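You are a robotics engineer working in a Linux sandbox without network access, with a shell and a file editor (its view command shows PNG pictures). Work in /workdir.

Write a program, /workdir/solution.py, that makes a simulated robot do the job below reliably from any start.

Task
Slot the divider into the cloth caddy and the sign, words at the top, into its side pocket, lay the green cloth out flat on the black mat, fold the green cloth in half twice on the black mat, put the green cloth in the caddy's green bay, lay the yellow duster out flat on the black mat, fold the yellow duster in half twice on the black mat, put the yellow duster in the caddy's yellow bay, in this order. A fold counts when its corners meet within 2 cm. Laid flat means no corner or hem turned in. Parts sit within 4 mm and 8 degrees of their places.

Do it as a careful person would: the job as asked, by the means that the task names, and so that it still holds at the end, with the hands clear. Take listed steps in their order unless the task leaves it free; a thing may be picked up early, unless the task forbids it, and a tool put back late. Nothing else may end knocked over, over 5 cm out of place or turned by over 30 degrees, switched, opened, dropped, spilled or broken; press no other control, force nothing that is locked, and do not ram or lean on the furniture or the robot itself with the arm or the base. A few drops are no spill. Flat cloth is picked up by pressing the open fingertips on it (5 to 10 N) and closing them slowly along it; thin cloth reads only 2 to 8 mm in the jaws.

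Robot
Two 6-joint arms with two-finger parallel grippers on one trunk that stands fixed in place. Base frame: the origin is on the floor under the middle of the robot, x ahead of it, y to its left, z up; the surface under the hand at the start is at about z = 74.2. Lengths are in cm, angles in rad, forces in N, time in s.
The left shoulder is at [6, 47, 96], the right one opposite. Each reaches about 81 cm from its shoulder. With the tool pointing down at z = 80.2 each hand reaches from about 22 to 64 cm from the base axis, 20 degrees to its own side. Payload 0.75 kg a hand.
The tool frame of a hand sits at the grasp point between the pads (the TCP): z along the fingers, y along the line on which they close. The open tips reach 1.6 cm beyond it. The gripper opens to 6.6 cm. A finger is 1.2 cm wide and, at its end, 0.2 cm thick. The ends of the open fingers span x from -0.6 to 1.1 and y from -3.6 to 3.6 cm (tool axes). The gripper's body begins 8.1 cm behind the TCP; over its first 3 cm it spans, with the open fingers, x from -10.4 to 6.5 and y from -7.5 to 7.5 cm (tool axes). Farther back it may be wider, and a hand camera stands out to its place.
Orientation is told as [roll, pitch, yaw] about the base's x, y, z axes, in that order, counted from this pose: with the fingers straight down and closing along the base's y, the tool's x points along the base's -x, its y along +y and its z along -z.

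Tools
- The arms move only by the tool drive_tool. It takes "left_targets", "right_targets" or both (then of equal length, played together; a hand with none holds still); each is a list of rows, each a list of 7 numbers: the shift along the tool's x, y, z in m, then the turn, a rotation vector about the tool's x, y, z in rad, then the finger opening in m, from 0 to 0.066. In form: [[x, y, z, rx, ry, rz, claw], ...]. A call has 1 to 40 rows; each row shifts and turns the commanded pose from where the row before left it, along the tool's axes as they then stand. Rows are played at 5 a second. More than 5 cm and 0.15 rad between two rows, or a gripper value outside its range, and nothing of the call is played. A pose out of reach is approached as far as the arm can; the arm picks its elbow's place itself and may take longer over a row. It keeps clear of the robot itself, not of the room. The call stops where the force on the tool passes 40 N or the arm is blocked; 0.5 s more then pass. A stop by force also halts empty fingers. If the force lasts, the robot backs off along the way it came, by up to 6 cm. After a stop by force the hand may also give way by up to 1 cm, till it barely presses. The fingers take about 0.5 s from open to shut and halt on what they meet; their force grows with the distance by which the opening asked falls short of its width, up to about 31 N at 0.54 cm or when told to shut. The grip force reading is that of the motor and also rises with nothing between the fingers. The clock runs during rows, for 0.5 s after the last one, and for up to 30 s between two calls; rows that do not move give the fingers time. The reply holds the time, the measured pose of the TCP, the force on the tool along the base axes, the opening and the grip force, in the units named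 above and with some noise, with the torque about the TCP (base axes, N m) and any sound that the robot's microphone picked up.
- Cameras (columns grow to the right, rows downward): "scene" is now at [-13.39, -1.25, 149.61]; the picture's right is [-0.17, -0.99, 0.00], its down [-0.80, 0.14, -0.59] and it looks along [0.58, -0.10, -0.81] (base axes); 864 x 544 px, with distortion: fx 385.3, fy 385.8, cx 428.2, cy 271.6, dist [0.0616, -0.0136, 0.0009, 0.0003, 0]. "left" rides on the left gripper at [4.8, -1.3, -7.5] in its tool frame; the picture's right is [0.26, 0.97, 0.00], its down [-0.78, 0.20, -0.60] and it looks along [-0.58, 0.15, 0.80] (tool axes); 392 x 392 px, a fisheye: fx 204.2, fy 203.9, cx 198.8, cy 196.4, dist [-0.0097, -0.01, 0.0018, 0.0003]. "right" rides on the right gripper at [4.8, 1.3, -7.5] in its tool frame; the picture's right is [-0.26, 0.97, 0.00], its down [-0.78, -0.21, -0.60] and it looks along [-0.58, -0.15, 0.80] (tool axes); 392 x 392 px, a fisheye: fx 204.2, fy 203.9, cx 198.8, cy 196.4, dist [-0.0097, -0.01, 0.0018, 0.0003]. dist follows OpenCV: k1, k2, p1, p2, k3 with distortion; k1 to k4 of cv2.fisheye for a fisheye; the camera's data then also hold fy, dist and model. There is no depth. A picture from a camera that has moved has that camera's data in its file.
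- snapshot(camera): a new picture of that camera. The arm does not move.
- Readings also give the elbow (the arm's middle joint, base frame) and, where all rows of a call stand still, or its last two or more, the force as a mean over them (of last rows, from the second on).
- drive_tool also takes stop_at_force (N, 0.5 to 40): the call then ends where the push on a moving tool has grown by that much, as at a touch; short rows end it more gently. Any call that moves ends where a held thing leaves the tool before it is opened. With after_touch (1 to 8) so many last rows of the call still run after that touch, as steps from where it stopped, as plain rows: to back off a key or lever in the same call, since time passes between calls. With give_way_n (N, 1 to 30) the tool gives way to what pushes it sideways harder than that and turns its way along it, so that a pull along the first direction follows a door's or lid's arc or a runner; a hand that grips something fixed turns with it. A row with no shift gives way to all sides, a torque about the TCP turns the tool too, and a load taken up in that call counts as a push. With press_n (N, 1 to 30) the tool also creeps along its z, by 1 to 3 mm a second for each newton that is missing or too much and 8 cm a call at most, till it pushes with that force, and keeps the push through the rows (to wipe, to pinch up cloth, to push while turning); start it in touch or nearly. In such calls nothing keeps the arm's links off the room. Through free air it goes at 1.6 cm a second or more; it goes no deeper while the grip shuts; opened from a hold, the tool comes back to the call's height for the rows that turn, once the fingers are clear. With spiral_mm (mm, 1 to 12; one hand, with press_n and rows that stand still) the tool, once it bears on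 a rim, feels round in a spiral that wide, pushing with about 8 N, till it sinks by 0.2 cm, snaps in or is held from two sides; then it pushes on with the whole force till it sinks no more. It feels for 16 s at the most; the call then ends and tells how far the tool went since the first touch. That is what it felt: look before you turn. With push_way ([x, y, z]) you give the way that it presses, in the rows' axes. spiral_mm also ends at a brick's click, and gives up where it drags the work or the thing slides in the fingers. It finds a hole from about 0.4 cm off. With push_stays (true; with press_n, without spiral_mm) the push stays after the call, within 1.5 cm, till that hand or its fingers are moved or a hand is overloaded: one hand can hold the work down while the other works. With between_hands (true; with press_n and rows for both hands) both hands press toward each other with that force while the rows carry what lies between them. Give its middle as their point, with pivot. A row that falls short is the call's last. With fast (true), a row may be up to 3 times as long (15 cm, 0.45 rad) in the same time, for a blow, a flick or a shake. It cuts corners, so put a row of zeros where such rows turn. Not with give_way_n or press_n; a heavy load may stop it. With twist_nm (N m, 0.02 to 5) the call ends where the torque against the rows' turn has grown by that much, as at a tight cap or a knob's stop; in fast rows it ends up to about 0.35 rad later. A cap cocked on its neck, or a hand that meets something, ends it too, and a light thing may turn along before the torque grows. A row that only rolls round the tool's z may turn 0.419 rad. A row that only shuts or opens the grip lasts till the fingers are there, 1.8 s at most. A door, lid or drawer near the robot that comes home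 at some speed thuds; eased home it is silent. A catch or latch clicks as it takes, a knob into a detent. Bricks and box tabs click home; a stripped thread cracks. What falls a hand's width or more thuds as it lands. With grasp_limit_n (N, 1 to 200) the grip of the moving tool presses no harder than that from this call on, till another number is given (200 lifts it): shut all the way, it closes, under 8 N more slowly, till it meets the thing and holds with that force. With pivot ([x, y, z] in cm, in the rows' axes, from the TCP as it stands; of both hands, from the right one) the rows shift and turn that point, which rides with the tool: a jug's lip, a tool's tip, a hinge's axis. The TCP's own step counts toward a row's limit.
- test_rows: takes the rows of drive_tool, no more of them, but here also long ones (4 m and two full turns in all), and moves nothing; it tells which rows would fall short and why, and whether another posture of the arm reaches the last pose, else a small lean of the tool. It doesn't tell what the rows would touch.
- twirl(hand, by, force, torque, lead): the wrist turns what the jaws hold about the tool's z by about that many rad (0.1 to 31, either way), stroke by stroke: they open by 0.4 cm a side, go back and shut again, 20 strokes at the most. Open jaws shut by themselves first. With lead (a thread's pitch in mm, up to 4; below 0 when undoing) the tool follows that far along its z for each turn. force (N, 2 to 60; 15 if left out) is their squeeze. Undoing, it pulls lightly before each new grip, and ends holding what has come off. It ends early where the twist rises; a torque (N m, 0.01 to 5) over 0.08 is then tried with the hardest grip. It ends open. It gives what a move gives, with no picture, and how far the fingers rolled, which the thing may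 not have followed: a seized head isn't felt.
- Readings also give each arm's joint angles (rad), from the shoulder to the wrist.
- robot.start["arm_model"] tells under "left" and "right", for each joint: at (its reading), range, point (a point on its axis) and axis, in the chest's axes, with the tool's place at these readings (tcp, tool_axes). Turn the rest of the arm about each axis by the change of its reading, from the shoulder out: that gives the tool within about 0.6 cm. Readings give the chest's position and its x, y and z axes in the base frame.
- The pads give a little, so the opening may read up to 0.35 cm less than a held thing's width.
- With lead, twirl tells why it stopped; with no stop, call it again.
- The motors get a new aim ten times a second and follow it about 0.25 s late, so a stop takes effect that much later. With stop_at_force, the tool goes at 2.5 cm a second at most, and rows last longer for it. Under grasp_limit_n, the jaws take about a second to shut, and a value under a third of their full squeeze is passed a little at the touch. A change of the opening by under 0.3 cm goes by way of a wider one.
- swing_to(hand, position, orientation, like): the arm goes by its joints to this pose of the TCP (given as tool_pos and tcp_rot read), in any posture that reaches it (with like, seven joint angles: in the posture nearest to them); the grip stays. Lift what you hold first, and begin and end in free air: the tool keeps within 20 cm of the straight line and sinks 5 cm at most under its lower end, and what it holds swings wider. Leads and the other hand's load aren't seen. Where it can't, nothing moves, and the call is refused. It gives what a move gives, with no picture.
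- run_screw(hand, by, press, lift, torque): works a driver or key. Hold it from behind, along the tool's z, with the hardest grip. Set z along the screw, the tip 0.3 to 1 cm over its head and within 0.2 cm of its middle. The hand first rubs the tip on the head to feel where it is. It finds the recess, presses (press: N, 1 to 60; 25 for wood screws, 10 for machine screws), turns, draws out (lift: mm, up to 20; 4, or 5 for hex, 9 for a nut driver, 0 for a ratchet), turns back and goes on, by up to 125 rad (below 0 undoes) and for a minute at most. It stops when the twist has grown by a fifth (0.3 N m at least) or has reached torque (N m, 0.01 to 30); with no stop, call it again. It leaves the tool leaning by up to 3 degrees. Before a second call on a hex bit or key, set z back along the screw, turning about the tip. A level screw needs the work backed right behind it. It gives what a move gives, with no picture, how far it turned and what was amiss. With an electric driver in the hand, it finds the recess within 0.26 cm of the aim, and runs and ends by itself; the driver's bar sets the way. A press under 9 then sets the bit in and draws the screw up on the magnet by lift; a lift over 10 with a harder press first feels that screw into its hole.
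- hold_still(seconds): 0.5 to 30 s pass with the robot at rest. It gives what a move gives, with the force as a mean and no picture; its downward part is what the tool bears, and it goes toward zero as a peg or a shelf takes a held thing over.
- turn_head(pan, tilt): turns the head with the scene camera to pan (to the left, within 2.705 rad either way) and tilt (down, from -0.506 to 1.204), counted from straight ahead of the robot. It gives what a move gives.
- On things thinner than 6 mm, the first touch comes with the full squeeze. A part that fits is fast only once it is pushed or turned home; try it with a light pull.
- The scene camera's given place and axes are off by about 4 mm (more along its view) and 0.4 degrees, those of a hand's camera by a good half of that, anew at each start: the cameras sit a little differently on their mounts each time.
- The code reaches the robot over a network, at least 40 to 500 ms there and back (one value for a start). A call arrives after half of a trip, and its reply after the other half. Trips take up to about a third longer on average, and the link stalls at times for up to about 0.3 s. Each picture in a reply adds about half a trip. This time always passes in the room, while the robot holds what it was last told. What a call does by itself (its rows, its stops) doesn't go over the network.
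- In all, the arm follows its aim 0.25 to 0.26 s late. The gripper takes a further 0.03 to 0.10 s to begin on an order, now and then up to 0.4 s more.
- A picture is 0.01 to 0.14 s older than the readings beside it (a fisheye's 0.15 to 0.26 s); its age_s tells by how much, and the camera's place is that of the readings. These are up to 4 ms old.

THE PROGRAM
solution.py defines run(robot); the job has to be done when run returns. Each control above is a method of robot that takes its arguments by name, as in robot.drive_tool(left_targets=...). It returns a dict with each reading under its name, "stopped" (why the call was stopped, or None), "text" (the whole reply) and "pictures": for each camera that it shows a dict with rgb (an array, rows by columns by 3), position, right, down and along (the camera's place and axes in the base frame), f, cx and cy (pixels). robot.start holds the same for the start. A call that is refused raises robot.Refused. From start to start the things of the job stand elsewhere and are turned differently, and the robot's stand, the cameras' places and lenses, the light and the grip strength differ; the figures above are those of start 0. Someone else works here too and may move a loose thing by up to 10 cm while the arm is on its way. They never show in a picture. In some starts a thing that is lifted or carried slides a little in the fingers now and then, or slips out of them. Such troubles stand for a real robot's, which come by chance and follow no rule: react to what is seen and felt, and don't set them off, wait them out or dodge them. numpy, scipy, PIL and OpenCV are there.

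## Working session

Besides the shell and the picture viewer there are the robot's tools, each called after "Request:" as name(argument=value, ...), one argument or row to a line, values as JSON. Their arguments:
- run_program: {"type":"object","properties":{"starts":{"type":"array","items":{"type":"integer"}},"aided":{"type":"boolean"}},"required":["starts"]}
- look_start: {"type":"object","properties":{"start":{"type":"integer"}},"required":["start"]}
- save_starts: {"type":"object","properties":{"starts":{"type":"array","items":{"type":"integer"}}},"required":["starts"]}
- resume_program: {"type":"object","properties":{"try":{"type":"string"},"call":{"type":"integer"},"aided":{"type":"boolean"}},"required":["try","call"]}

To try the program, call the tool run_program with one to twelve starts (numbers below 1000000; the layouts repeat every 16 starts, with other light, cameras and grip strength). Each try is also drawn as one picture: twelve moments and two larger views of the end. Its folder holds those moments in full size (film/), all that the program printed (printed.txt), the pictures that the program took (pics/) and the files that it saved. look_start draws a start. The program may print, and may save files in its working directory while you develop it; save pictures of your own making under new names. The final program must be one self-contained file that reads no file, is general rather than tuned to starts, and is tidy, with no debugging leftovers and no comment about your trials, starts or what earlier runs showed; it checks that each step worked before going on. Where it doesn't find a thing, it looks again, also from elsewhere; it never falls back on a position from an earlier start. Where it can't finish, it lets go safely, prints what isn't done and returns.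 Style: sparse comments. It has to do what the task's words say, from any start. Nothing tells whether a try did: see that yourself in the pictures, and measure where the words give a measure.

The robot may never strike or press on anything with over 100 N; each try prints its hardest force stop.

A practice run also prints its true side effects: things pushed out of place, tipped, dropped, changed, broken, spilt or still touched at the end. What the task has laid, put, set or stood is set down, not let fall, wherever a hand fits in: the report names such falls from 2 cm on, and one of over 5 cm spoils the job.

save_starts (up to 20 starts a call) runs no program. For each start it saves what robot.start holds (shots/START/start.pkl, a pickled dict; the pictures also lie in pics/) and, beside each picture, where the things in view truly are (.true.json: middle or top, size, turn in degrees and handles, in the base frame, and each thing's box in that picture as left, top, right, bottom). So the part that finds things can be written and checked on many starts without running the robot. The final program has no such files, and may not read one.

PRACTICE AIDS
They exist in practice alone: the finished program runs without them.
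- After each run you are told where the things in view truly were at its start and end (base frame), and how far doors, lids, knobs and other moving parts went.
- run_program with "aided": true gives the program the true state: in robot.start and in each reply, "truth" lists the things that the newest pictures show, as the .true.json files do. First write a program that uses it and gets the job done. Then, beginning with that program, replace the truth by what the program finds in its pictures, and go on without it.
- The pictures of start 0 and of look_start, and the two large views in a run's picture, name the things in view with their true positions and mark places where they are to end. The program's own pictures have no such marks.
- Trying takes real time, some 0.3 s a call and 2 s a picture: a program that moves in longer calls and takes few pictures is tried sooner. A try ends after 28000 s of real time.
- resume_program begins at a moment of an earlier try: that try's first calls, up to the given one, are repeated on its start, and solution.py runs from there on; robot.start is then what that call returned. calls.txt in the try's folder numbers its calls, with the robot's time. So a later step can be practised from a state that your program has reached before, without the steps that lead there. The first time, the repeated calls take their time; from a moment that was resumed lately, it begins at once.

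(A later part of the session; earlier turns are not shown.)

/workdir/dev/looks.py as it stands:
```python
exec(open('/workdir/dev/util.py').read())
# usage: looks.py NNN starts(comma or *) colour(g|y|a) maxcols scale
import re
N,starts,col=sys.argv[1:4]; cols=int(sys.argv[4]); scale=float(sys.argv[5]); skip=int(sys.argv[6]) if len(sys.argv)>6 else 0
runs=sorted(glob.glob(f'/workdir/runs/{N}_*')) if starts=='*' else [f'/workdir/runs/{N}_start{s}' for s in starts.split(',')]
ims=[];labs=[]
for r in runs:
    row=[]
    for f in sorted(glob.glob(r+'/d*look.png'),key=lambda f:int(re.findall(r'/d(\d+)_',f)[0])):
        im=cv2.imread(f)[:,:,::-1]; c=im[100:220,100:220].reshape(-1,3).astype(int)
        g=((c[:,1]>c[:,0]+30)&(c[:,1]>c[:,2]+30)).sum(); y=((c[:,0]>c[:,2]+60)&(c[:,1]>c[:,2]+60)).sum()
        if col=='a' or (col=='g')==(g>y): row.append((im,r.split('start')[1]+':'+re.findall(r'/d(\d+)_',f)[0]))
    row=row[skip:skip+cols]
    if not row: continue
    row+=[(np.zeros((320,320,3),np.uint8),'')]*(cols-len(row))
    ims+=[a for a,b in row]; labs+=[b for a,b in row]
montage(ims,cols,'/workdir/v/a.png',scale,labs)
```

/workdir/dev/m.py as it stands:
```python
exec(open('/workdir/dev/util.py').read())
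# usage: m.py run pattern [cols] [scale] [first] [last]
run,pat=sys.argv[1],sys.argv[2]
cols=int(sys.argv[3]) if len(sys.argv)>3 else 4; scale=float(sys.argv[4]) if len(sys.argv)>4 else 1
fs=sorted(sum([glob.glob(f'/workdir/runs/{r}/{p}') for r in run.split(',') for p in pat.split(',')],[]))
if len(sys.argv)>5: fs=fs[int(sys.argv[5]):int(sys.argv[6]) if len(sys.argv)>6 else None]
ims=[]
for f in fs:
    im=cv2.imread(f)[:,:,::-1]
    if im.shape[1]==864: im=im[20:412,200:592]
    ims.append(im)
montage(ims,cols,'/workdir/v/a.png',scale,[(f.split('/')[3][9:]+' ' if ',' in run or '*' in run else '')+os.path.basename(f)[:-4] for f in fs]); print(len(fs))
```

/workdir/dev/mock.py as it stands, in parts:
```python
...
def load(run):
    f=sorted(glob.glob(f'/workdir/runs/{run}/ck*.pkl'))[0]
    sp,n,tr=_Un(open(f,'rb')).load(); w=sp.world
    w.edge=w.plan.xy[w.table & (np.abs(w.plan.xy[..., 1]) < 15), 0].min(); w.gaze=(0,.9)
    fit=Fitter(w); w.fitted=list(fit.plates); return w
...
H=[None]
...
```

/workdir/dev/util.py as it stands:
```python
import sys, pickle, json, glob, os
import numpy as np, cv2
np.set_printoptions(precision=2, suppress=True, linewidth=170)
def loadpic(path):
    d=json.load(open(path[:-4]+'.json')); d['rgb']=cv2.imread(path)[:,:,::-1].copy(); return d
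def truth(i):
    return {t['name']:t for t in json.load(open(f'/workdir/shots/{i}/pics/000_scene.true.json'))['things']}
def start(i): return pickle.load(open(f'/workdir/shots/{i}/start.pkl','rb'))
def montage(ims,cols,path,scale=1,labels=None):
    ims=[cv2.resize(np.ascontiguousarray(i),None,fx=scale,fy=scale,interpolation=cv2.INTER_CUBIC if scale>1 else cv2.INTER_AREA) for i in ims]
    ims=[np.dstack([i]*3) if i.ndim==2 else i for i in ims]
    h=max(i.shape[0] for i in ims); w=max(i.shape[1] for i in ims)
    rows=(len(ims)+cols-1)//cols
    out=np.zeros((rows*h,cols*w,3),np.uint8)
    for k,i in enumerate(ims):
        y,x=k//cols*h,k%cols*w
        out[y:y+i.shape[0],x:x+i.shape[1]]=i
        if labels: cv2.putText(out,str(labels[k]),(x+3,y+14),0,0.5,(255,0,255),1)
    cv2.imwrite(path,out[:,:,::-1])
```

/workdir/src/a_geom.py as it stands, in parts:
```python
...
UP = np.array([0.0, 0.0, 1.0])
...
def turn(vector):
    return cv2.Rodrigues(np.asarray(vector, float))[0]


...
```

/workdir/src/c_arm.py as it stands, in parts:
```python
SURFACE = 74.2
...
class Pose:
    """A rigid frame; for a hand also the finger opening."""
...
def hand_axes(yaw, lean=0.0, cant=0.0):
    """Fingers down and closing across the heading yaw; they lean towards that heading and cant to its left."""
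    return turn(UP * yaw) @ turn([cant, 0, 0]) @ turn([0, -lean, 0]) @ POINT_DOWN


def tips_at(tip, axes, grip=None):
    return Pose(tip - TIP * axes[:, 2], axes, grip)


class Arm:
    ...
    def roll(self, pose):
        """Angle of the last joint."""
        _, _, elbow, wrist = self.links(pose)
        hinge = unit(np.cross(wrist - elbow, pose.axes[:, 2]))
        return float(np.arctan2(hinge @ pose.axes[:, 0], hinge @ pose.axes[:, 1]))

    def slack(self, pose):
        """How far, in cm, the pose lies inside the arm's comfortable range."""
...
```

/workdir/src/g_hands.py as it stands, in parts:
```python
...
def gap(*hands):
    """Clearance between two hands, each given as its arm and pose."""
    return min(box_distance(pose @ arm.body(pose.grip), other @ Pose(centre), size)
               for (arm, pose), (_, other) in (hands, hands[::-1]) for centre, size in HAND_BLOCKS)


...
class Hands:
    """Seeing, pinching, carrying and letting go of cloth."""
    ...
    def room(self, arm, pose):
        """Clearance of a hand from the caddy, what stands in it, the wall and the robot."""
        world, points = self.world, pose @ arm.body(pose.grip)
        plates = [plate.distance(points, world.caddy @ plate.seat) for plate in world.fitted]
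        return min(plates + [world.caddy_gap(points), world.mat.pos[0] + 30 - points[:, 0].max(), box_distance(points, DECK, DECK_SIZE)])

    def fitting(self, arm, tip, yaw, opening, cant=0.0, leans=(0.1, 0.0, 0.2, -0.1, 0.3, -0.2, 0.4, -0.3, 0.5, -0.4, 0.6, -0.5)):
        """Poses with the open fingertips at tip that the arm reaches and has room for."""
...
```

```bash
cd /workdir; grep -v "^     \[" runs/034_start50/log.txt | awk '/^M g f2/{c++} c>=1' | cut -c1-150 | head -75; echo; grep -v "^     \[" runs/034_start56/log.txt | awk '/^M g flat/{c++} c>=1' | cut -c1-330 | head -8;  grep -v "^     \[" runs/034_start54/log.txt | awk '/^LOOK 154/{c++} c>=1' | cut -c1-160 | head -12
```

```text
M g f2 196 t333 XY 4.9 3d 4.9 [-2.  -3.7  0.2] [0.1 0.7 0.5] [-1.  0.  1.] box [15.7 16.5] at [-17.5  -0.9]
M MISHAP 198 the cloth is out of reach
LOOK 201 t 341.5 wall 537 held [] area 0.31 (0.28, [[28.9, -0.3, 74.7], [30.9, 3.4, 74.5], [31.0, 4.1, 75.0], [29.9, 3.4, 75.5]])
   locate left [-0.42 -0.24] [0.05 0.11] 132 0.027 1291
   pinched left 0.9 at [30.61  3.76] [ 0.42 -0.    0.67] 353.1
LOOK 211 t 362.8 wall 583 held ['left'] area 0.42 (0.4, [[31.7, 10.1, 75.2], [30.4, 9.7, 74.5], [36.1, 35.9, 76.6], [36.0, 35.7, 76.9]])
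   locate right [-0.18 -0.06] [0. 0.] 0 0.01 1424
   pinched right 0.35 at [30.86 12.29] [0.66 0.47 0.65] 373.5
   span 26.3 25.1
   spread 24.5 hem True leading [-0.8 -1. ] middle 1.578833539775938
LOOK 225 t 396.0 wall 649 held [] area 0.51 (0.5, [[30.3, -12.6, 75.6], [29.2, -13.3, 74.5], [29.7, 13.9, 74.7], [29.1, 13.8, 75.3]])
   hem 1.61 [ 44.33 -12.3 ] [43.74 15.77]
   hem 1.21 [29.75 15.12] [ 29.31 -12.62]
   locate left [-0.96 -0.54] [-0.    0.07] 107 0.019 1329
   locate right [-1.02  0.24] [ 0.04 -0.09] 132 0.027 1384
   pinched left 0.45 at [43.9  14.27] [ 0.3  -0.48  0.55] 413.8
   pinched right 0.77 at [ 44.33 -10.79] [0.19 0.28 0.63] 413.8
   span 25.4 24.4
   spread 23.8 hem True leading [1. 1.] middle 1.578833539775938
LOOK 242 t 435.8 wall 734 held [] area 0.55 (0.52, [[47.1, -12.9, 75.6], [45.1, -12.9, 74.5], [45.5, 15.0, 75.0], [46.7, 14.6, 75.2]])
   hem 1.47 [ 60.5  -11.78] [60.79 15.43]
   hem 1.29 [46.2 16.1] [ 45.73 -11.76]
   locate left [-0.24 -0.24] [0.03 0.05] 100 0.016 1307
   locate right [0.   0.48] [-0.02 -0.11] 99 0.019 1376
   pinched left 0.61 at [45.87 14.64] [ 0.24 -0.36  0.57] 446.5
   pinched right 0.32 at [ 45.34 -10.31] [0.41 0.56 0.57] 446.5
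   span 25.0 23.7
   spread 23.1 hem True leading [-1. -1.] middle 1.578833539775938
LOOK 257 t 468.4 wall 827 held [] area 0.58 (0.57, [[51.7, 2.6, 74.5], [31.0, -13.7, 75.1], [30.3, 13.8, 74.5], [27.5, 14.1, 76.5]])
   locate left [-0.84 -0.36] [0.03 0.02] 157 0.043 1307
   pinched left 0.29 at [29.42 13.13] [ 0.56 -0.33  0.51] 479.5
LOOK 267 t 489.1 wall 874 held ['left'] area 0.57 (0.53, [[33.9, 23.9, 74.3], [44.9, 1.4, 74.5], [35.2, 19.6, 74.5], [35.4, 37.1, 78.7]])
   locate right [-0.36  0.  ] [0. 0.] 0 0.027 1448
   pinched right 0.42 at [46.99  7.1 ] [0.13 0.62 0.7 ] 501.4
   span 31.8 31.1
   span 33.8 32.9
   spread 32.3 hem False leading [-0.97  1.  ] middle 3.578833539775938
LOOK 281 t 514.8 wall 943 held ['left', 'right'] area 0.51 (0.46, [[37.6, 2.6, 74.5], [54.1, -15.9, 75.1], [35.6, 2.2, 74.8], [51.9, 20.7, 77.8]])
   hem 1.02 [35.84  3.22] [ 54.34 -16.28]
   hem 0.34 [56.89 19.02] [35.84  3.22]
   locate left [-0.18 -0.12] [0.   0.07] 75 0.009 1309
   locate right [0.   0.96] [-0.   -0.05] 74 0.066 1410
   pinched left 0.32 at [36.83  2.1 ] [ 0.35 -0.17  0.36] 529.5
   pinched right 1.28 at [ 52.15 -15.84] [0.36 0.02 0.42] 529.5
   span 24.4 23.4
   spread 22.8 hem True leading [-1. -1.] middle 1.578833539775938
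   ! 295 542.6 ['stopped in row 15 (right hand): the force on the tool passed its limit at 40 N (the readings are from after the stop); the commanded 
   MISHAP stopped in row 15 (right hand): the force on the tool passed its limit at 40 N (the readings are from after the stop); the commanded pose is
LOOK 299 t 549.3 wall 1023 held [] area 0.76 (0.86, [[61.4, -12.5, 74.5], [39.3, -10.4, 74.5], [34.5, 14.0, 76.1], [61.0, 15.2, 74.9]])
   hem 1.47 [ 62.22 -11.43] [61.54 16.51]
   hem 0.63 [61.54 16.51] [35.56 15.08]
   hem 0.36 [ 40.34 -10.39] [ 62.22 -11.43]
   locate left [-1.08 -0.24] [-0.03  0.05] 67 0.066 1318
   pinched left 1.82 at [37.7 12.9] [-0.58 -0.84  0.39] 560.5
LOOK 309 t 570.3 wall 1070 held ['left'] area 0.18 (0.46, [[46.7, 2.9, 75.4], [39.9, 14.1, 78.5], [35.8, 36.3, 79.1], [29.7, 14.0, 74.5]])
   locate right [-0.84  0.66] [0. 0.] 0 0.031 1455
   pinched right 0.38 at [49.43  5.12] [0.27 0.7  0.74] 581.6
   span 33.7 33.4
   span 35.7 35.1
   span 37.7 37.0
   spread 36.4 hem False leading [-0.96  1.  ] middle 1.578833539775938
LOOK 323 t 595.9 wall 1142 held ['left', 'right'] area 0.45 (0.47, [[51.2, -19.3, 75.3], [34.1, 1.5, 75.0], [51.4, 20.1, 76.8], [34.0, 0.4, 74.5]])
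LOOK 329 t 605.7 wall 1173 held [] area 0.43 (0.38, [[62.5, 19.8, 75.0], [38.2, 19.3, 78.4], [36.1, 37.4, 93.8], [45.6, 20.8, 76.4]])
   locate left [ 0.96 -2.46] [-0.   -0.01] 62 0.185 1298
   MISHAP the cloth is not where it was seen
LOOK 334 t 614.0 wall 1195 held [] area 0.39 (0.31, [[62.4, 20.0, 74.7], [41.4, 27.3, 77.5], [36.1, 38.0, 93.9], [45.9, 22.8, 76.3]])
   locate left [-2.52  2.58] [0. 0.] 0 0.221 1291
   MISHAP the cloth is not where it was seen
LOOK 339 t 623.1 wall 1223 held [] area 0.41 (0.31, [[62.3, 20.3, 74.6], [41.3, 27.2, 77.6], [35.7, 38.0, 93.6], [46.1, 23.1, 76.2]])
   ! 345 632.5 ['stopped in row 3 (left hand): the force on the tool passed its limit at 42 N (the readings are from after the stop); the commanded po
   MISHAP stopped in row 3 (left hand): the force on the tool passed its limit at 42 N (the readings are from after the stop); the commanded pose is n
LOOK 348 t 636.4 wall 1270 held [] area 0.4 (0.32, [[61.9, 20.7, 74.6], [42.2, 26.2, 77.4], [36.4, 39.2, 93.3], [47.5, 23.3, 76.0]])
   pinched left 0.7 at [51.75 41.  ] [ 0.48 -0.16 -0.73] 653.0
   ! 357 663.7 ['stopped in row 17 (left hand): the force on the tool passed its limit at 43 N (the readings are from after the stop); the commanded p
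   MISHAP stopped in row 17 (left hand): the force on the tool passed its limit at 43 N (the readings are from after the stop); the commanded pose is 

M g flat 298 t520 open 1.00 sides [27.  27.1 27.5 27.5] z [0.3 1.2 0.7 0.3] box [28.  28.4] at [-4.5  1.5]
   locate left [ 0.12 -0.24] [-0.01  0.03] 89 0.033 1173
   locate right [0.   0.24] [ 0.01 -0.03] 41 0.038 1197
   pinched left 0.44 at [43.29 11.55] [ 0.35 -0.21  0.51] 535.5
   pinched right 0.51 at [ 42.92 -11.57] [0.35 0.43 0.44] 535.5
LOOK 317 t 553.1 wall 952 held [] area 0.52 (0.5, [[33.9, 13.8, 75.0], [35.5, 14.5, 74.5], [33.8, -13.1, 74.5], [33.5, -13.6, 74.9]])
M g f1 317 t553 WORST 1.8 [-1.6 -0.7  0.5] [-0.3 -0.5  0.4] box [15.4 28.3] at [-13.5   1.9]
   locate right [-0.42 -0.36] [-0.02  0.09] 53 0.082 1281
LOOK 154 t 247.9 wall 417 held ['left', 'right'] area 0.46 (0.46, [[36.0, -5.3, 75.1], [50.8, 14.0, 74.4], [33.9, -4.7, 74.5], [48.3, -22.1, 75.8]])
   locate right [-0.42  1.08] [-0.16 -0.13] 62 0.02 1253
   pinched right 0.69 at [34.41 -3.91] [0.3  0.45 0.27] 262.6
   span 25.6 24.1
   spread 23.5 hem True leading [-0.82 -1.  ] middle -3.8324031227240596
   ! 170 280.6 ['stopped in row 17 (left hand): the force on the tool passed its limit at 48 N (the readings are from after the stop); the commanded pose is now
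LOOK 172 t 284.4 wall 526 held [] area 0.48 (0.47, [[30.6, -15.0, 75.1], [36.2, 9.8, 75.2], [29.5, -16.0, 74.5], [56.3, -16.9, 75.2]])
   hem 0.8 [ 29.48 -16.44] [ 57.03 -16.69]
   hem 0.61 [36.18  9.4 ] [ 29.48 -16.44]
   hem 0.56 [32.46  7.29] [ 29.48 -16.44]
   locate left [-0.12 -0.18] [0. 0.] 0 0.034 1274
   locate right [-0.42  0.12] [-0.05 -0.04] 90 0.015 1324
```

```bash
cd /workdir; python dev/looks.py 034 50 a 10 0.6 11
```

```text
(no output)
```

View /workdir/v/a.png

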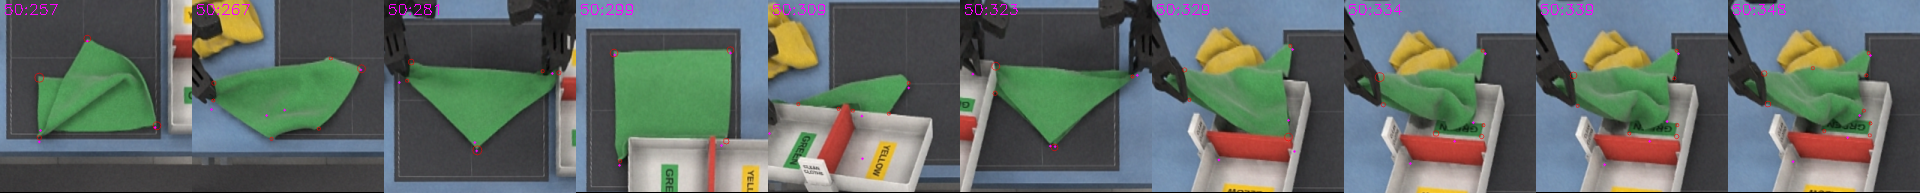

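```bash
cd /workdir; grep -v "^     \[" runs/034_start56/log.txt | awk '/^LOOK 146/{c++} c>=1' | cut -c1-420 | head -16; sed -n 146,162p runs/034_start56/calls.txt | cut -c1-200; head -c 900 runs/034_start56/rec.jsonl; python dev/m.py 034_start56 'd1[5-9]*.png' 8 0.7
```

```text
LOOK 146 t 254.1 wall 346 held [] area 0.99 (1.0, [[29.8, -13.5, 74.6], [57.0, -13.6, 74.5], [57.1, 14.2, 74.5], [29.6, 13.1, 74.5]])
   hem 1.57 [ 29.31 -13.42] [ 56.96 -13.74]
   hem 1.56 [ 56.96 -13.74] [56.96 14.  ]
   hem 1.08 [29.35 12.76] [ 29.31 -13.42]
   locate left [0.06 0.  ] [0.01 0.1 ] 94 0.007 1456
   locate right [-0.42  0.18] [ 0.11 -0.04] 46 0.007 1246
   pinched left 0.4 at [ 30.74 -13.62] [ 0.84 -0.6   0.64] 268.9
   pinched right 0.36 at [ 55.46 -13.9 ] [0.5  1.05 0.38] 268.9
   ! 159 275.8 ['left hand out of reach, approached as far as the arm can: row 1 (row 1: the arm would meet the other arm; short by 3.8 cm and 0.122 rad)', 'right hand out of reach, approached as far as the arm can: row 1 (row 1: the arm would meet the other arm; short by 3.9 cm and 0.122 rad)', 'stopped in row 1 (left hand): the arm was blocked (hand on the other arm); the commanded pose is now the measured one']
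   MISHAP stopped in row 1 (left hand): the arm was blocked (hand on the other arm); the commanded pose is now the measured one
   ! 161 278.2 ['left hand out of reach, approached as far as the arm can: row 1 (row 1: the arm would meet the other arm; short by 4.0 cm and 0.122 rad)', 'right hand out of reach, approached as far as the arm can: row 1 (row 1: the arm would meet the other arm; short by 2.0 cm and 0.035 rad)', 'stopped in row 1 (left hand): the arm was blocked (hand on the other arm); the commanded pose is now the measured one']
   ! 163 280.2 ['left hand out of reach, approached as far as the arm can: row 1 (row 1: the arm would meet the other arm; short by 3.8 cm and 0.122 rad)', 'right hand out of reach, approached as far as the arm can: row 1 (row 1: the arm would meet the other arm; short by 2.1 cm and 0.035 rad)', 'stopped in row 1 (left hand): the arm was blocked (hand on the other arm); the commanded pose is now the measured one']
   ! 167 288.6 ['left hand out of reach, approached as far as the arm can: row 1 (row 1: the arm would meet the other arm; short by 4.0 cm and 0.087 rad)', 'right hand out of reach, approached as far as the arm can: row 1 (row 1: the arm would meet the other arm; short by 3.6 cm and 0.122 rad)', 'stopped in row 1 (left hand): the arm was blocked (hand on the other arm); the commanded pose is now the measured one']
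   MISHAP stopped in row 1 (left hand): the arm was blocked (hand on the other arm); the commanded pose is now the measured one
   ! 169 290.8 ['left hand out of reach, approached as far as the arm can: row 3 (row 3: the arm would meet the other arm; short by 2.5 cm and 0.035 rad)', 'right hand out of reach, approached as far as the arm can: row 3 (row 3: the arm would meet the other arm; short by 1.3 cm and 0.052 rad)', 'stopped in row 3 (left hand): the arm was blocked (hand on the other arm); the commanded pose is now the measured one']
   ! 172 293.9 ['left hand out of reach, approached as far as the arm can: row 1 (row 1: the arm would meet the other arm; short by 4.0 cm and 0.122 rad)', 'right hand out of reach, approached as far as the arm can: row 1 (row 1: the arm would meet the other arm; short by 3.8 cm and 0.122 rad)', 'stopped in row 1 (left hand): the arm was blocked (hand on the other arm); the commanded pose is now the measured one']
146 254.3 s snapshot
147 260.0 s drive_tool
148 260.2 s snapshot
149 260.6 s snapshot
150 262.0 s drive_tool
151 263.2 s drive_tool
152 264.3 s drive_tool
153 265.6 s drive_tool
154 268.9 s drive_tool
155 270.5 s drive_tool
156 273.1 s drive_tool
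157 274.0 s drive_tool
158 275.0 s drive_tool
159 275.8 s drive_tool
160 277.4 s drive_tool
161 278.2 s drive_tool
162 279.4 s drive_tool
{"tag": "flat", "n": 298, "t": 520.9, "colour": "g", "c": [[29.28, 13.48, 74.5], [56.38, 13.68, 75.4], [56.38, -13.82, 74.9], [28.88, -13.52, 74.5]], "tips": [[36.08, 35.79, 92.95], [36.34, -36.22, 93.11]], "w": [4.54, 4.5], "box": [28.0, 28.4], "spine": [1.0, 0.0], "edge": 0, "aside": 0.0}
{"tag": "nip1", "n": 310, "t": 536.8, "colour": "g", "c": [[31.68, 13.98, 74.5], [53.98, 13.98, 75.4], [54.98, -13.42, 74.9], [31.28, -13.52, 74.5]], "tips": [[43.71, 11.14, 77.24], [43.17, -11.01, 76.91]], "w": [0.42, 0.49]}
{"tag": "laid1", "n": 314, "t": 547.3, "colour": "g", "c": [[33.38, 13.78, 75.0], [34.98, 14.48, 74.5], [33.28, -13.12, 74.5], [32.98, -13.72, 74.9]], "tips": [[45.47, 11.18, 75.85], [45.59, -11.37, 75.54]], "w": [0.42, 0.47]}
{"tag": "f1", "n": 317, "t": 553.1, "colour": "g", "c": [[33.38, 13.78, 75.0], [34.98, 14.48, 74.5], [33.28, -13.12, 74.5], [32.98, -13.62, 74.9]], "tips":1
```

View /workdir/v/a.png

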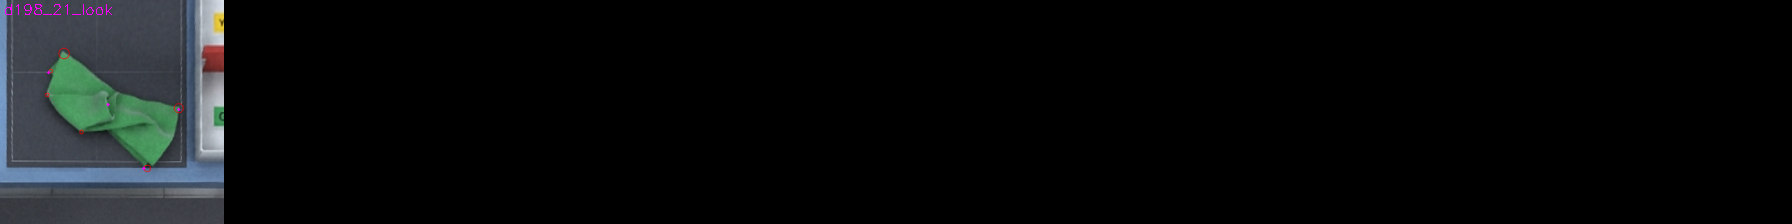

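```bash
cd /workdir; cat > dev/t_bar.py <<'E'
exec(open('/workdir/dev/mock.py').read())
for run in ('025_start34','025_start48'):
  w=load(run); h=H[0]=Hands(w); L,R=w.rig.arms; print(run,w.mat.pos,w.caddy.pos,w.edge)
  my=w.mat.pos[1]
  for x0 in (30.5,33):
   for y0 in (my-3,my,my+3):
    out=[]
    for near,far in ((L,R),(R,L)):
      for fn,ff in product((0,np.pi),repeat=2):
        leans=np.arange(-0.65,0.7,0.1)
        A=[(l,p) for l in leans for c,p in h.fitting(near,np.array([x0+2,y0,SURFACE]),fn,4.0,leans=[l])]
        B=[(l,p) for l in leans for c,p in h.fitting(far,np.array([x0+12,y0,SURFACE]),ff,4.0,leans=[l])]
        o=[(max(abs(a),abs(b))+0.2*(abs(a)+abs(b)),round(a,2),round(b,2),round(g,1)) for (a,p),(b,q) in product(A,B) for g in [gap((near,p),(far,q))] if g>2.5]
        if o: out.append((near.name[0],round(fn),round(ff),min(o)[1:]))
    print(x0,round(y0,1),out)
E
python dev/t_bar.py
```

```text
025_start34 [47.42  3.94 74.2 ] [ 47.7  -25.64  74.2 ] 24.5
30.5 0.9 [('r', 0, 0, (0.65, 0.05, 3.3))]
30.5 3.9 [('r', 0, 0, (0.65, 0.05, 3.3))]
30.5 6.9 [('r', 0, 0, (0.55, -0.15, 2.6))]
33 0.9 []
33 3.9 [('r', 0, 0, (0.65, 0.05, 3.3)), ('r', 3, 0, (-0.65, 0.05, 2.6))]
33 6.9 [('r', 0, 0, (0.55, -0.15, 2.6)), ('r', 3, 0, (-0.45, -0.15, 2.5))]
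025_start48 [48.32 -5.3  74.2 ] [ 48.62 -34.75  74.2 ] 24.75
30.5 -8.3 [('l', 0, 0, (0.55, -0.15, 2.6))]
30.5 -5.3 [('l', 0, 0, (0.55, -0.15, 2.6))]
30.5 -2.3 [('l', 0, 0, (0.65, 0.05, 3.3))]
33 -8.3 []
33 -5.3 [('l', 0, 0, (0.55, -0.15, 2.6)), ('l', 3, 0, (-0.45, -0.15, 2.5))]
33 -2.3 [('l', 0, 0, (0.65, 0.05, 3.3)), ('l', 3, 0, (-0.65, 0.05, 2.6))]
```

```bash
cd /workdir; python - <<'E'
import pickle,glob
s=pickle.load(open(sorted(glob.glob('shots/*/start.pkl'))[0],'rb'))
print(s['arm_model']['right']['range'])
E
cat > dev/t_bar2.py <<'E'
exec(open('/workdir/dev/mock.py').read())
w=load('025_start48'); h=H[0]=Hands(w); L,R=w.rig.arms
def hands(mid,yaw,cant,tilt,ln=0.6,lf=-0.1):
    base=Pose(mid,turn(UP*yaw)@turn([cant,0,0])@turn([0,-tilt,0]))
    out=[]
    for x,l in ((-5,ln),(5,lf)):
        p=base@tips_at(np.array([x,0,0.]),hand_axes(0,l)); p.grip=0; out.append(p)
    return out
for y in (-8,-5,-2,1):
  for cant in (-0.45,-0.25,0):
    r=[]
    for x,z in ((21,15.5),(21,6.5),(28.5,4),(42,2.5),(46,1.5)):
        a,b=hands(np.array([x,y,SURFACE+z]),-np.pi/2,cant,0)
        r.append('%5.1f %5.1f roll %.2f rm %.1f|'%(L.slack(a),R.slack(b),R.roll(b),min(h.room(L,a),h.room(R,b))))
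    print(y,cant,np.round(b.axes[:,2],2),*r)
E
python dev/t_bar2.py
```

```text
[[-3.05433, 3.05433], [-1.81514, 1.22173], [0.0, 0.0], [0.03491, 3.10669], [-3.05433, 3.05433], [-1.8326, 2.19911], [-3.05433, 3.05433]]
-8 -0.45 [-0.43  0.1  -0.9 ]   3.5   3.6 roll 2.35 rm 4.9|   2.4   4.6 roll 2.22 rm 1.4|   2.9   5.2 roll 2.15 rm 6.7|   0.6   2.7 roll 2.12 rm 4.0|  -3.1   0.5 roll 2.13 rm 4.2|
-8 -0.25 [-0.25  0.1  -0.96]   4.4   2.7 roll 2.46 rm 4.0|   2.9   3.5 roll 2.36 rm -0.3|   3.3   4.5 roll 2.24 rm 7.2|   2.2   4.4 roll 2.13 rm 5.2|   0.3   2.8 roll 2.12 rm 4.5|
-8 0 [-0.   0.1 -1. ]   3.2   1.0 roll 2.67 rm 2.9|   0.7   1.2 roll 2.65 rm -2.0|   1.8   2.7 roll 2.46 rm 5.5|   3.7   4.5 roll 2.24 rm 6.8|   2.3   4.7 roll 2.19 rm 5.1|
-5 -0.45 [-0.43  0.1  -0.9 ]   3.3   3.2 roll 2.40 rm 4.9|   2.1   4.1 roll 2.28 rm 1.4|   2.7   4.7 roll 2.21 rm 7.7|   1.7   1.7 roll 2.18 rm 5.7|  -0.7  -1.6 roll 2.23 rm 5.7|
-5 -0.25 [-0.25  0.1  -0.96]   4.1   2.3 roll 2.51 rm 4.0|   2.4   3.1 roll 2.42 rm -0.3|   2.9   4.0 roll 2.30 rm 7.2|   3.1   3.6 roll 2.19 rm 6.6|   1.4   1.8 roll 2.18 rm 6.1|
-5 0 [-0.   0.1 -1. ]   2.8   0.7 roll 2.71 rm 2.9|   0.4   0.9 roll 2.69 rm -2.0|   1.6   2.3 roll 2.51 rm 5.5|   4.2   4.1 roll 2.29 rm 7.9|   3.1   4.0 roll 2.24 rm 6.5|
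-2 -0.45 [-0.43  0.1  -0.9 ]   3.2   2.8 roll 2.45 rm 4.9|   1.8   3.7 roll 2.34 rm 1.4|   2.6   4.3 roll 2.27 rm 8.9|   2.5   0.4 roll 2.26 rm 8.2|   0.6  -2.5 roll 2.30 rm 8.1|
-2 -0.25 [-0.25  0.1  -0.96]   3.9   2.0 roll 2.55 rm 4.0|   1.9   2.7 roll 2.47 rm -0.3|   2.5   3.6 roll 2.35 rm 7.2|   3.8   2.7 roll 2.25 rm 8.9|   2.3   0.5 roll 2.24 rm 8.5|
-2 0 [-0.   0.1 -1. ]   2.6   0.4 roll 2.74 rm 2.9|   0.3   0.6 roll 2.73 rm -2.0|   1.5   1.9 roll 2.56 rm 5.5|   3.9   3.7 roll 2.34 rm 9.9|   3.8   3.1 roll 2.29 rm 8.8|
1 -0.45 [-0.43  0.1  -0.9 ]   3.1   2.4 roll 2.50 rm 4.9|   1.6   3.2 roll 2.40 rm 1.4|   2.5   3.8 roll 2.33 rm 8.9|   3.2  -2.3 roll 2.38 rm 11.0|   1.5  -4.1 roll 2.33 rm 10.7|
1 -0.25 [-0.25  0.1  -0.96]   3.7   1.6 roll 2.60 rm 4.0|   1.5   2.2 roll 2.52 rm -0.3|   2.2   3.1 roll 2.41 rm 7.2|   3.8   1.4 roll 2.31 rm 11.5|   3.0  -2.2 roll 2.33 rm 11.2|
1 0 [-0.   0.1 -1. ]   2.6   0.2 roll 2.77 rm 2.9|   0.3   0.3 roll 2.76 rm -2.0|   1.2   1.6 roll 2.60 rm 5.5|   3.5   3.3 roll 2.39 rm 12.3|   3.9   2.0 roll 2.34 rm 11.4|
```

```bash
cd /workdir; python dev/looks.py 034 51,53,58,59,60,61 y 12 0.5; grep -h "^M y" runs/034_*/log.txt | sed 's/  */ /g' | cut -c1-140
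```

```text
M y flat 528 t955 open 0.99 sides [27.1 27.4 26.5 27.5] z [0.3 1.2 0.2 1.1] box [27.9 28.2] at [-2.1 2. ]
M y f1 547 t986 WORST 3.9 [-2.8 -2.6 0.6] [ 0.3 -1.8 0.2] box [15.2 29.2] at [-13.6 2.7]
M y f2 569 t1021 XY 16.6 3d 16.6 [ 7.4 -8.3 0. ] [9.1 8.2 0.3] [-0.8 0.5 1. ] box [14.9 21.2] at [-10.8 7.1]
M y flat 548 t973 open 0.98 sides [25.6 27.3 27. 27.1] z [0.1 0.7 0.1 0.3] box [27.9 28. ] at [-3.2 3.1]
M y f1 567 t1004 WORST 0.9 [ 0.1 -0.5 0.8] [ 0.2 -0.2 0.1] box [14.2 28.3] at [-13.6 3.2]
M y f2 587 t1037 XY 16.1 3d 16.2 [ 8.2 -13.9 0.3] [ 4.2 -9.8 0.6] [ 8.2 -13.9 1.6] box [14.5 25.3] at [-16.5 -2.2]
M y flat 665 t1175 open 0.98 sides [27. 27.2 26.9 26.8] z [0.4 0.1 0.6 0.1] box [27.8 28.4] at [-2.2 2.9]
M y f1 684 t1206 WORST 1.6 [-0.2 -1.6 0.3] [ 0.2 -0.6 0.2] box [14.4 28.3] at [-13.1 3.4]
M y f2 705 t1241 XY 20.1 3d 20.1 [ 9. -12.4 0.2] [18.6 -7.7 0.3] [ 9.2 -10.3 0.6] box [13.8 25.7] at [-13.7 -1.8]
M y stow 725 t1270 XY 14.6 3d 14.6 [-10.1 4.6 0. ] [-8.3 -9.6 0.2] [ -9.6 -10. 0.4] box None at [-0.2 12.2]
M y flat 311 t592 open 0.96 sides [25.9 26.9 26.1 26.7] z [1.3 0.1 0.1 1. ] box [27.9 28. ] at [-5.1 3.2]
M y f1 329 t632 WORST 1.9 [-0.3 1.1 0.9] [-0.5 1.8 0.4] box [14.2 28. ] at [-13.2 2.9]
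M y f2 351 t666 XY 12.7 3d 12.7 [ 1.8 12.6 0. ] [-8.8 8.4 0.2] [-7.9 5.9 0.8] box [17.6 18.3] at [-11.5 6.4]
M y stow 369 t697 XY 14.4 3d 14.8 [ 1.9 -2. 0.9] [14.2 2.3 3.3] [12.4 2.5 6.2] box None at [-1.5 7.4]
M y flat 392 t748 open 0.98 sides [25.7 26.9 27.6 26.9] z [0.1 0.9 0.1 1. ] box [27.6 27.8] at [-4.1 -3.7]
M y f1 411 t780 WORST 2.1 [-1.3 -0.6 0.9] [-2.1 -0.3 0.3] box [14.7 27.9] at [-12.9 -3.3]
M y f2 430 t816 XY 21.1 3d 21.1 [9.9 3.4 0. ] [ 0. -0.6 0.7] [-7.2 15.7 1.4] box [13.7 25.5] at [-14.2 -10. ]
M y flat 627 t1207 open 0.95 sides [26.2 26.1 26.1 27.1] z [0.6 1.1 0.1 0.2] box [27.4 28. ] at [-5. -2.5]
M y f1 644 t1242 WORST 1.8 [-0.9 -1.5 0.2] [ 0.2 -1.2 0.8] box [14.2 28.4] at [-13.4 -2.6]
M y f2 666 t1280 XY 20.5 3d 20.5 [10.5 5.3 0. ] [1.7 4.6 0.5] [-6.9 16.2 0.8] box [17. 20.8] at [-13.8 -10.7]
```

View /workdir/v/a.png

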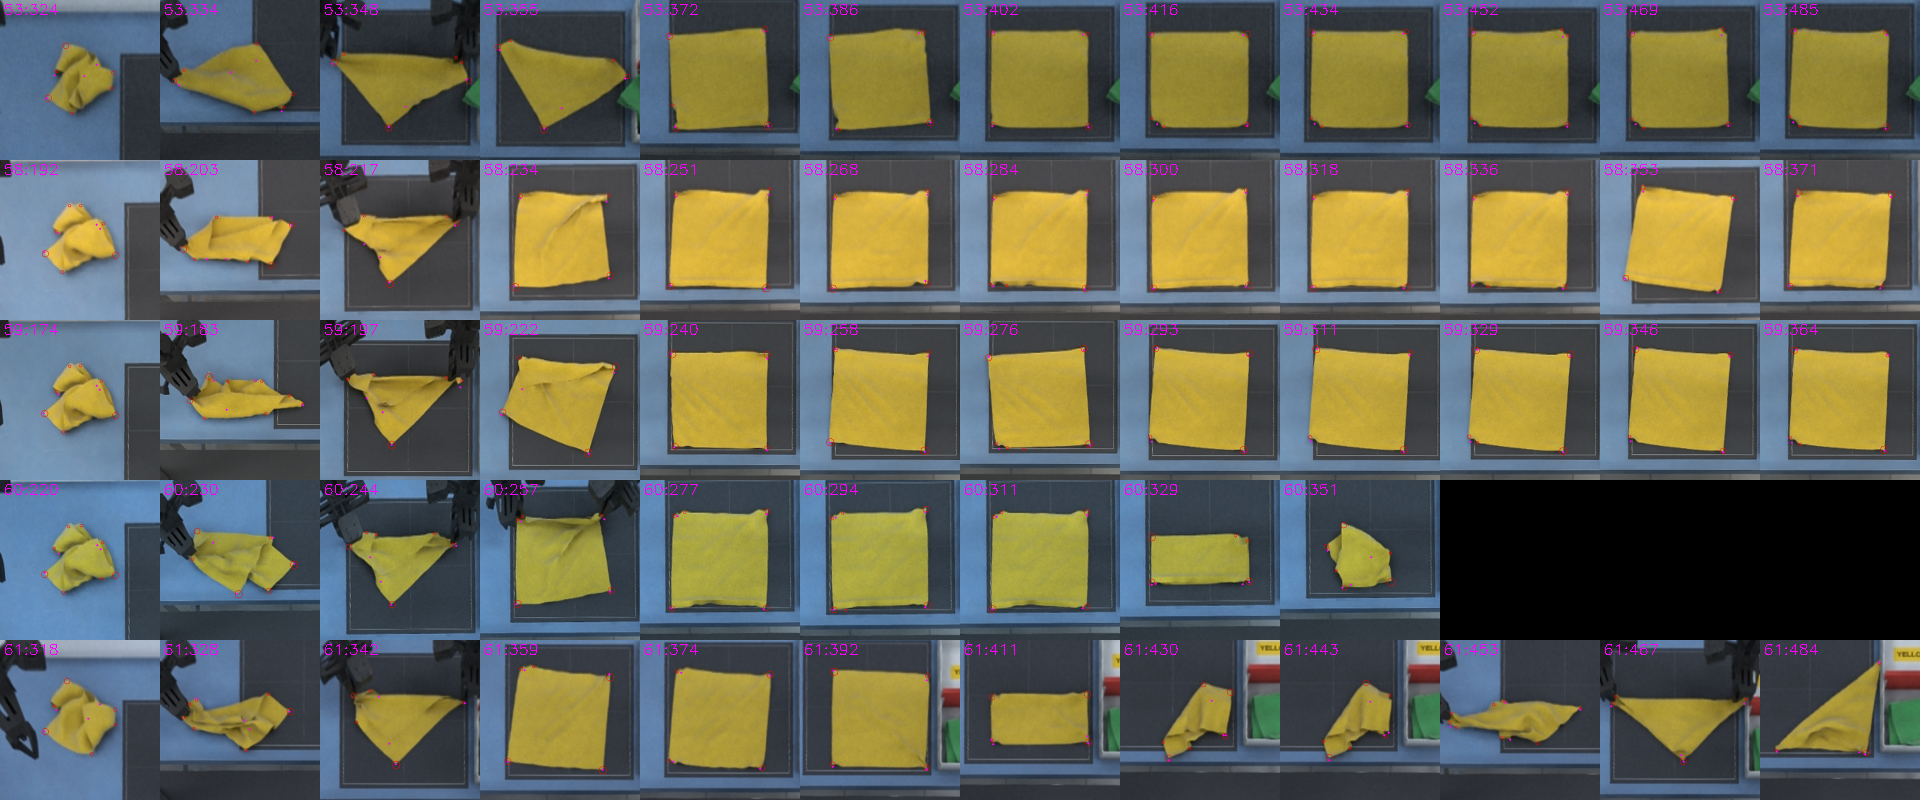

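```bash
cd /workdir; cp src/g_hands.py dev/old/g_hands2.py; cp src/h_spread.py dev/old/h_spread2.py; cp src/i_fold.py dev/old/i_fold2.py; cat dev/ed.py; cat b.sh; python - <<'E'
import json,glob,numpy as np
np.set_printoptions(precision=1,suppress=True,linewidth=170)
for r in sorted(glob.glob('runs/034_*')):
    try: R=[json.loads(l) for l in open(r+'/rec.jsonl')]
    except: continue
    for a,b,c,d in zip(R,R[1:],R[2:],R[3:]):
        if (a['tag'],b['tag'],d['tag'])==('flat','nip1','f1'):
            A,B,D=(np.array(x['c']) for x in (a,b,d)); t=np.array(b['tips'])
            o=[]
            for side in (1,-1):
                k=[i for i in np.argsort(A[:,0]) if side*(A[i,1]-A[:,1].mean())>0]; n,f=k
                tip=t[0 if side>0 else 1]
                o.append('tip-mid %4.1f near %4.1f far %4.1f -> near-far dx %4.1f dy %4.1f dz %4.1f'%(tip[0]-(A[n,0]+A[f,0])/2,B[n,0]-A[n,0],B[f,0]-A[f,0],*(D[n]-D[f])))
            print(r[-2:],a['colour'],' | '.join(o),d['box'])
E
```

```text
def sub(f,a,b):
    f='/workdir/src/'+f; s=open(f).read(); assert s.count(a)==1,(f,a,s.count(a)); open(f,'w').write(s.replace(a,b))
def between(f,a,b,new):
    f='/workdir/src/'+f; s=open(f).read(); i=s.index(a); j=s.index(b,i) if b else len(s); open(f,'w').write(s[:i]+new+s[j:])
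#!/bin/bash
cd /workdir; cat src/[a-y]_*.py dev/dbg.py dev/$1.py > solution.py; python -m py_compile solution.py && python dev/lint.py solution.py && echo BUILT $(date)
50 g tip-mid  0.1 near  1.5 far -1.5 -> near-far dx -0.7 dy -0.1 dz  0.5 | tip-mid  0.2 near  1.7 far -1.7 -> near-far dx -0.4 dy  0.1 dz  0.6 [14.9, 28.3]
51 g tip-mid  1.0 near  2.1 far -1.9 -> near-far dx -1.7 dy -0.6 dz  1.0 | tip-mid  0.8 near  2.1 far -1.6 -> near-far dx -0.6 dy -0.3 dz  0.6 [15.0, 28.8]
51 g tip-mid -0.1 near  1.4 far -2.1 -> near-far dx -0.4 dy  0.2 dz  0.6 | tip-mid  0.8 near  2.6 far -1.3 -> near-far dx -0.6 dy  0.3 dz  1.1 [15.2, 28.3]
51 g tip-mid  0.8 near  2.6 far -1.2 -> near-far dx -0.2 dy -0.4 dz  1.5 | tip-mid  0.6 near  1.9 far -1.2 -> near-far dx -0.5 dy  0.1 dz  0.8 [15.0, 28.5]
53 g tip-mid  0.3 near  2.2 far -1.6 -> near-far dx -0.2 dy  0.9 dz  0.7 | tip-mid  1.1 near  2.4 far -2.0 -> near-far dx -1.4 dy  1.2 dz  1.2 [15.1, 28.7]
53 g tip-mid  0.3 near  1.9 far -1.5 -> near-far dx -0.3 dy  0.2 dz  0.9 | tip-mid  0.8 near  2.1 far -1.2 -> near-far dx -0.9 dy  0.3 dz  0.8 [15.3, 28.3]
54 g tip-mid  0.2 near  2.0 far -1.9 -> near-far dx -0.4 dy -0.1 dz  0.5 | tip-mid  0.2 near  2.1 far -1.6 -> near-far dx -0.4 dy  0.4 dz  1.1 [15.1, 28.2]
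54 y tip-mid  0.9 near  1.3 far -2.2 -> near-far dx -2.8 dy -2.6 dz  0.6 | tip-mid  0.4 near  2.6 far -1.6 -> near-far dx  0.3 dy -1.8 dz  0.2 [15.2, 29.2]
55 g tip-mid  1.0 near  2.5 far -1.3 -> near-far dx -0.8 dy -0.6 dz  0.3 | tip-mid  0.4 near  2.1 far -1.5 -> near-far dx -0.3 dy -0.5 dz  1.0 [15.4, 28.9]
55 g tip-mid  0.5 near  2.1 far -1.6 -> near-far dx -0.8 dy -0.3 dz  0.5 | tip-mid -0.3 near  1.8 far -2.0 -> near-far dx -0.2 dy  0.0 dz  1.2 [14.9, 28.3]
55 g tip-mid  0.5 near  2.3 far -1.0 -> near-far dx -0.5 dy  0.2 dz  0.9 | tip-mid  0.4 near  2.0 far -1.7 -> near-far dx -0.5 dy  0.3 dz  0.9 [15.3, 28.3]
55 y tip-mid -0.3 near  1.6 far -1.9 -> near-far dx  0.1 dy -0.5 dz  0.8 | tip-mid  1.0 near  2.0 far -0.4 -> near-far dx  0.2 dy -0.2 dz  0.1 [14.2, 28.3]
55 y tip-mid  0.8 near  3.0 far -2.3 -> near-far dx -0.2 dy -1.6 dz  0.3 | tip-mid -0.2 near  1.8 far -2.0 -> near-far dx  0.2 dy -0.6 dz  0.2 [14.4, 28.3]
56 g tip-mid  0.9 near  2.4 far -2.4 -> near-far dx -1.6 dy -0.7 dz  0.5 | tip-mid  0.5 near  2.4 far -1.4 -> near-far dx -0.3 dy -0.5 dz  0.4 [15.4, 28.3]
57 g tip-mid  0.1 near  1.4 far -1.7 -> near-far dx -0.3 dy  0.3 dz  0.6 | tip-mid  0.9 near  2.9 far -0.6 -> near-far dx -0.6 dy  0.6 dz  0.8 [14.7, 28.6]
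57 g tip-mid  0.5 near  2.0 far -1.2 -> near-far dx -0.4 dy  0.2 dz  0.8 | tip-mid  0.6 near  2.5 far -1.3 -> near-far dx -0.5 dy  0.4 dz  1.2 [15.4, 28.4]
58 g tip-mid  0.3 near  1.8 far -1.5 -> near-far dx -0.4 dy  0.0 dz  0.7 | tip-mid  0.1 near  1.9 far -1.6 -> near-far dx -0.5 dy  0.3 dz  0.6 [15.1, 28.2]
59 g tip-mid  0.5 near  2.2 far -1.3 -> near-far dx -0.6 dy -0.5 dz  1.1 | tip-mid  1.0 near  2.8 far -1.1 -> near-far dx -0.3 dy  0.0 dz  1.1 [15.0, 28.8]
60 g tip-mid  0.5 near  2.4 far -1.2 -> near-far dx -0.5 dy -0.1 dz  0.8 | tip-mid  0.4 near  2.1 far -1.5 -> near-far dx -0.3 dy  0.1 dz  1.3 [15.1, 28.0]
60 y tip-mid  0.6 near  2.2 far -1.3 -> near-far dx -0.3 dy  1.1 dz  0.9 | tip-mid  1.3 near  3.2 far -2.1 -> near-far dx -0.5 dy  1.8 dz  0.4 [14.2, 28.0]
61 g tip-mid  0.5 near  2.3 far -1.1 -> near-far dx -0.5 dy  0.0 dz  0.6 | tip-mid  0.1 near  1.8 far -1.9 -> near-far dx -0.6 dy  0.1 dz  0.7 [15.4, 27.9]
61 g tip-mid  0.1 near  1.9 far -1.6 -> near-far dx -0.3 dy -0.1 dz  1.1 | tip-mid  0.4 near  2.0 far -1.8 -> near-far dx -0.8 dy  0.2 dz  0.5 [15.1, 28.2]
61 y tip-mid  0.7 near  2.6 far -2.5 -> near-far dx -1.3 dy -0.6 dz  0.9 | tip-mid  1.5 near  2.1 far -1.3 -> near-far dx -2.1 dy -0.3 dz  0.3 [14.7, 27.9]
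61 y tip-mid  0.7 near  2.4 far -2.6 -> near-far dx -0.9 dy -1.5 dz  0.2 | tip-mid  0.6 near  1.8 far -1.3 -> near-far dx  0.2 dy -1.2 dz  0.8 [14.2, 28.4]
```

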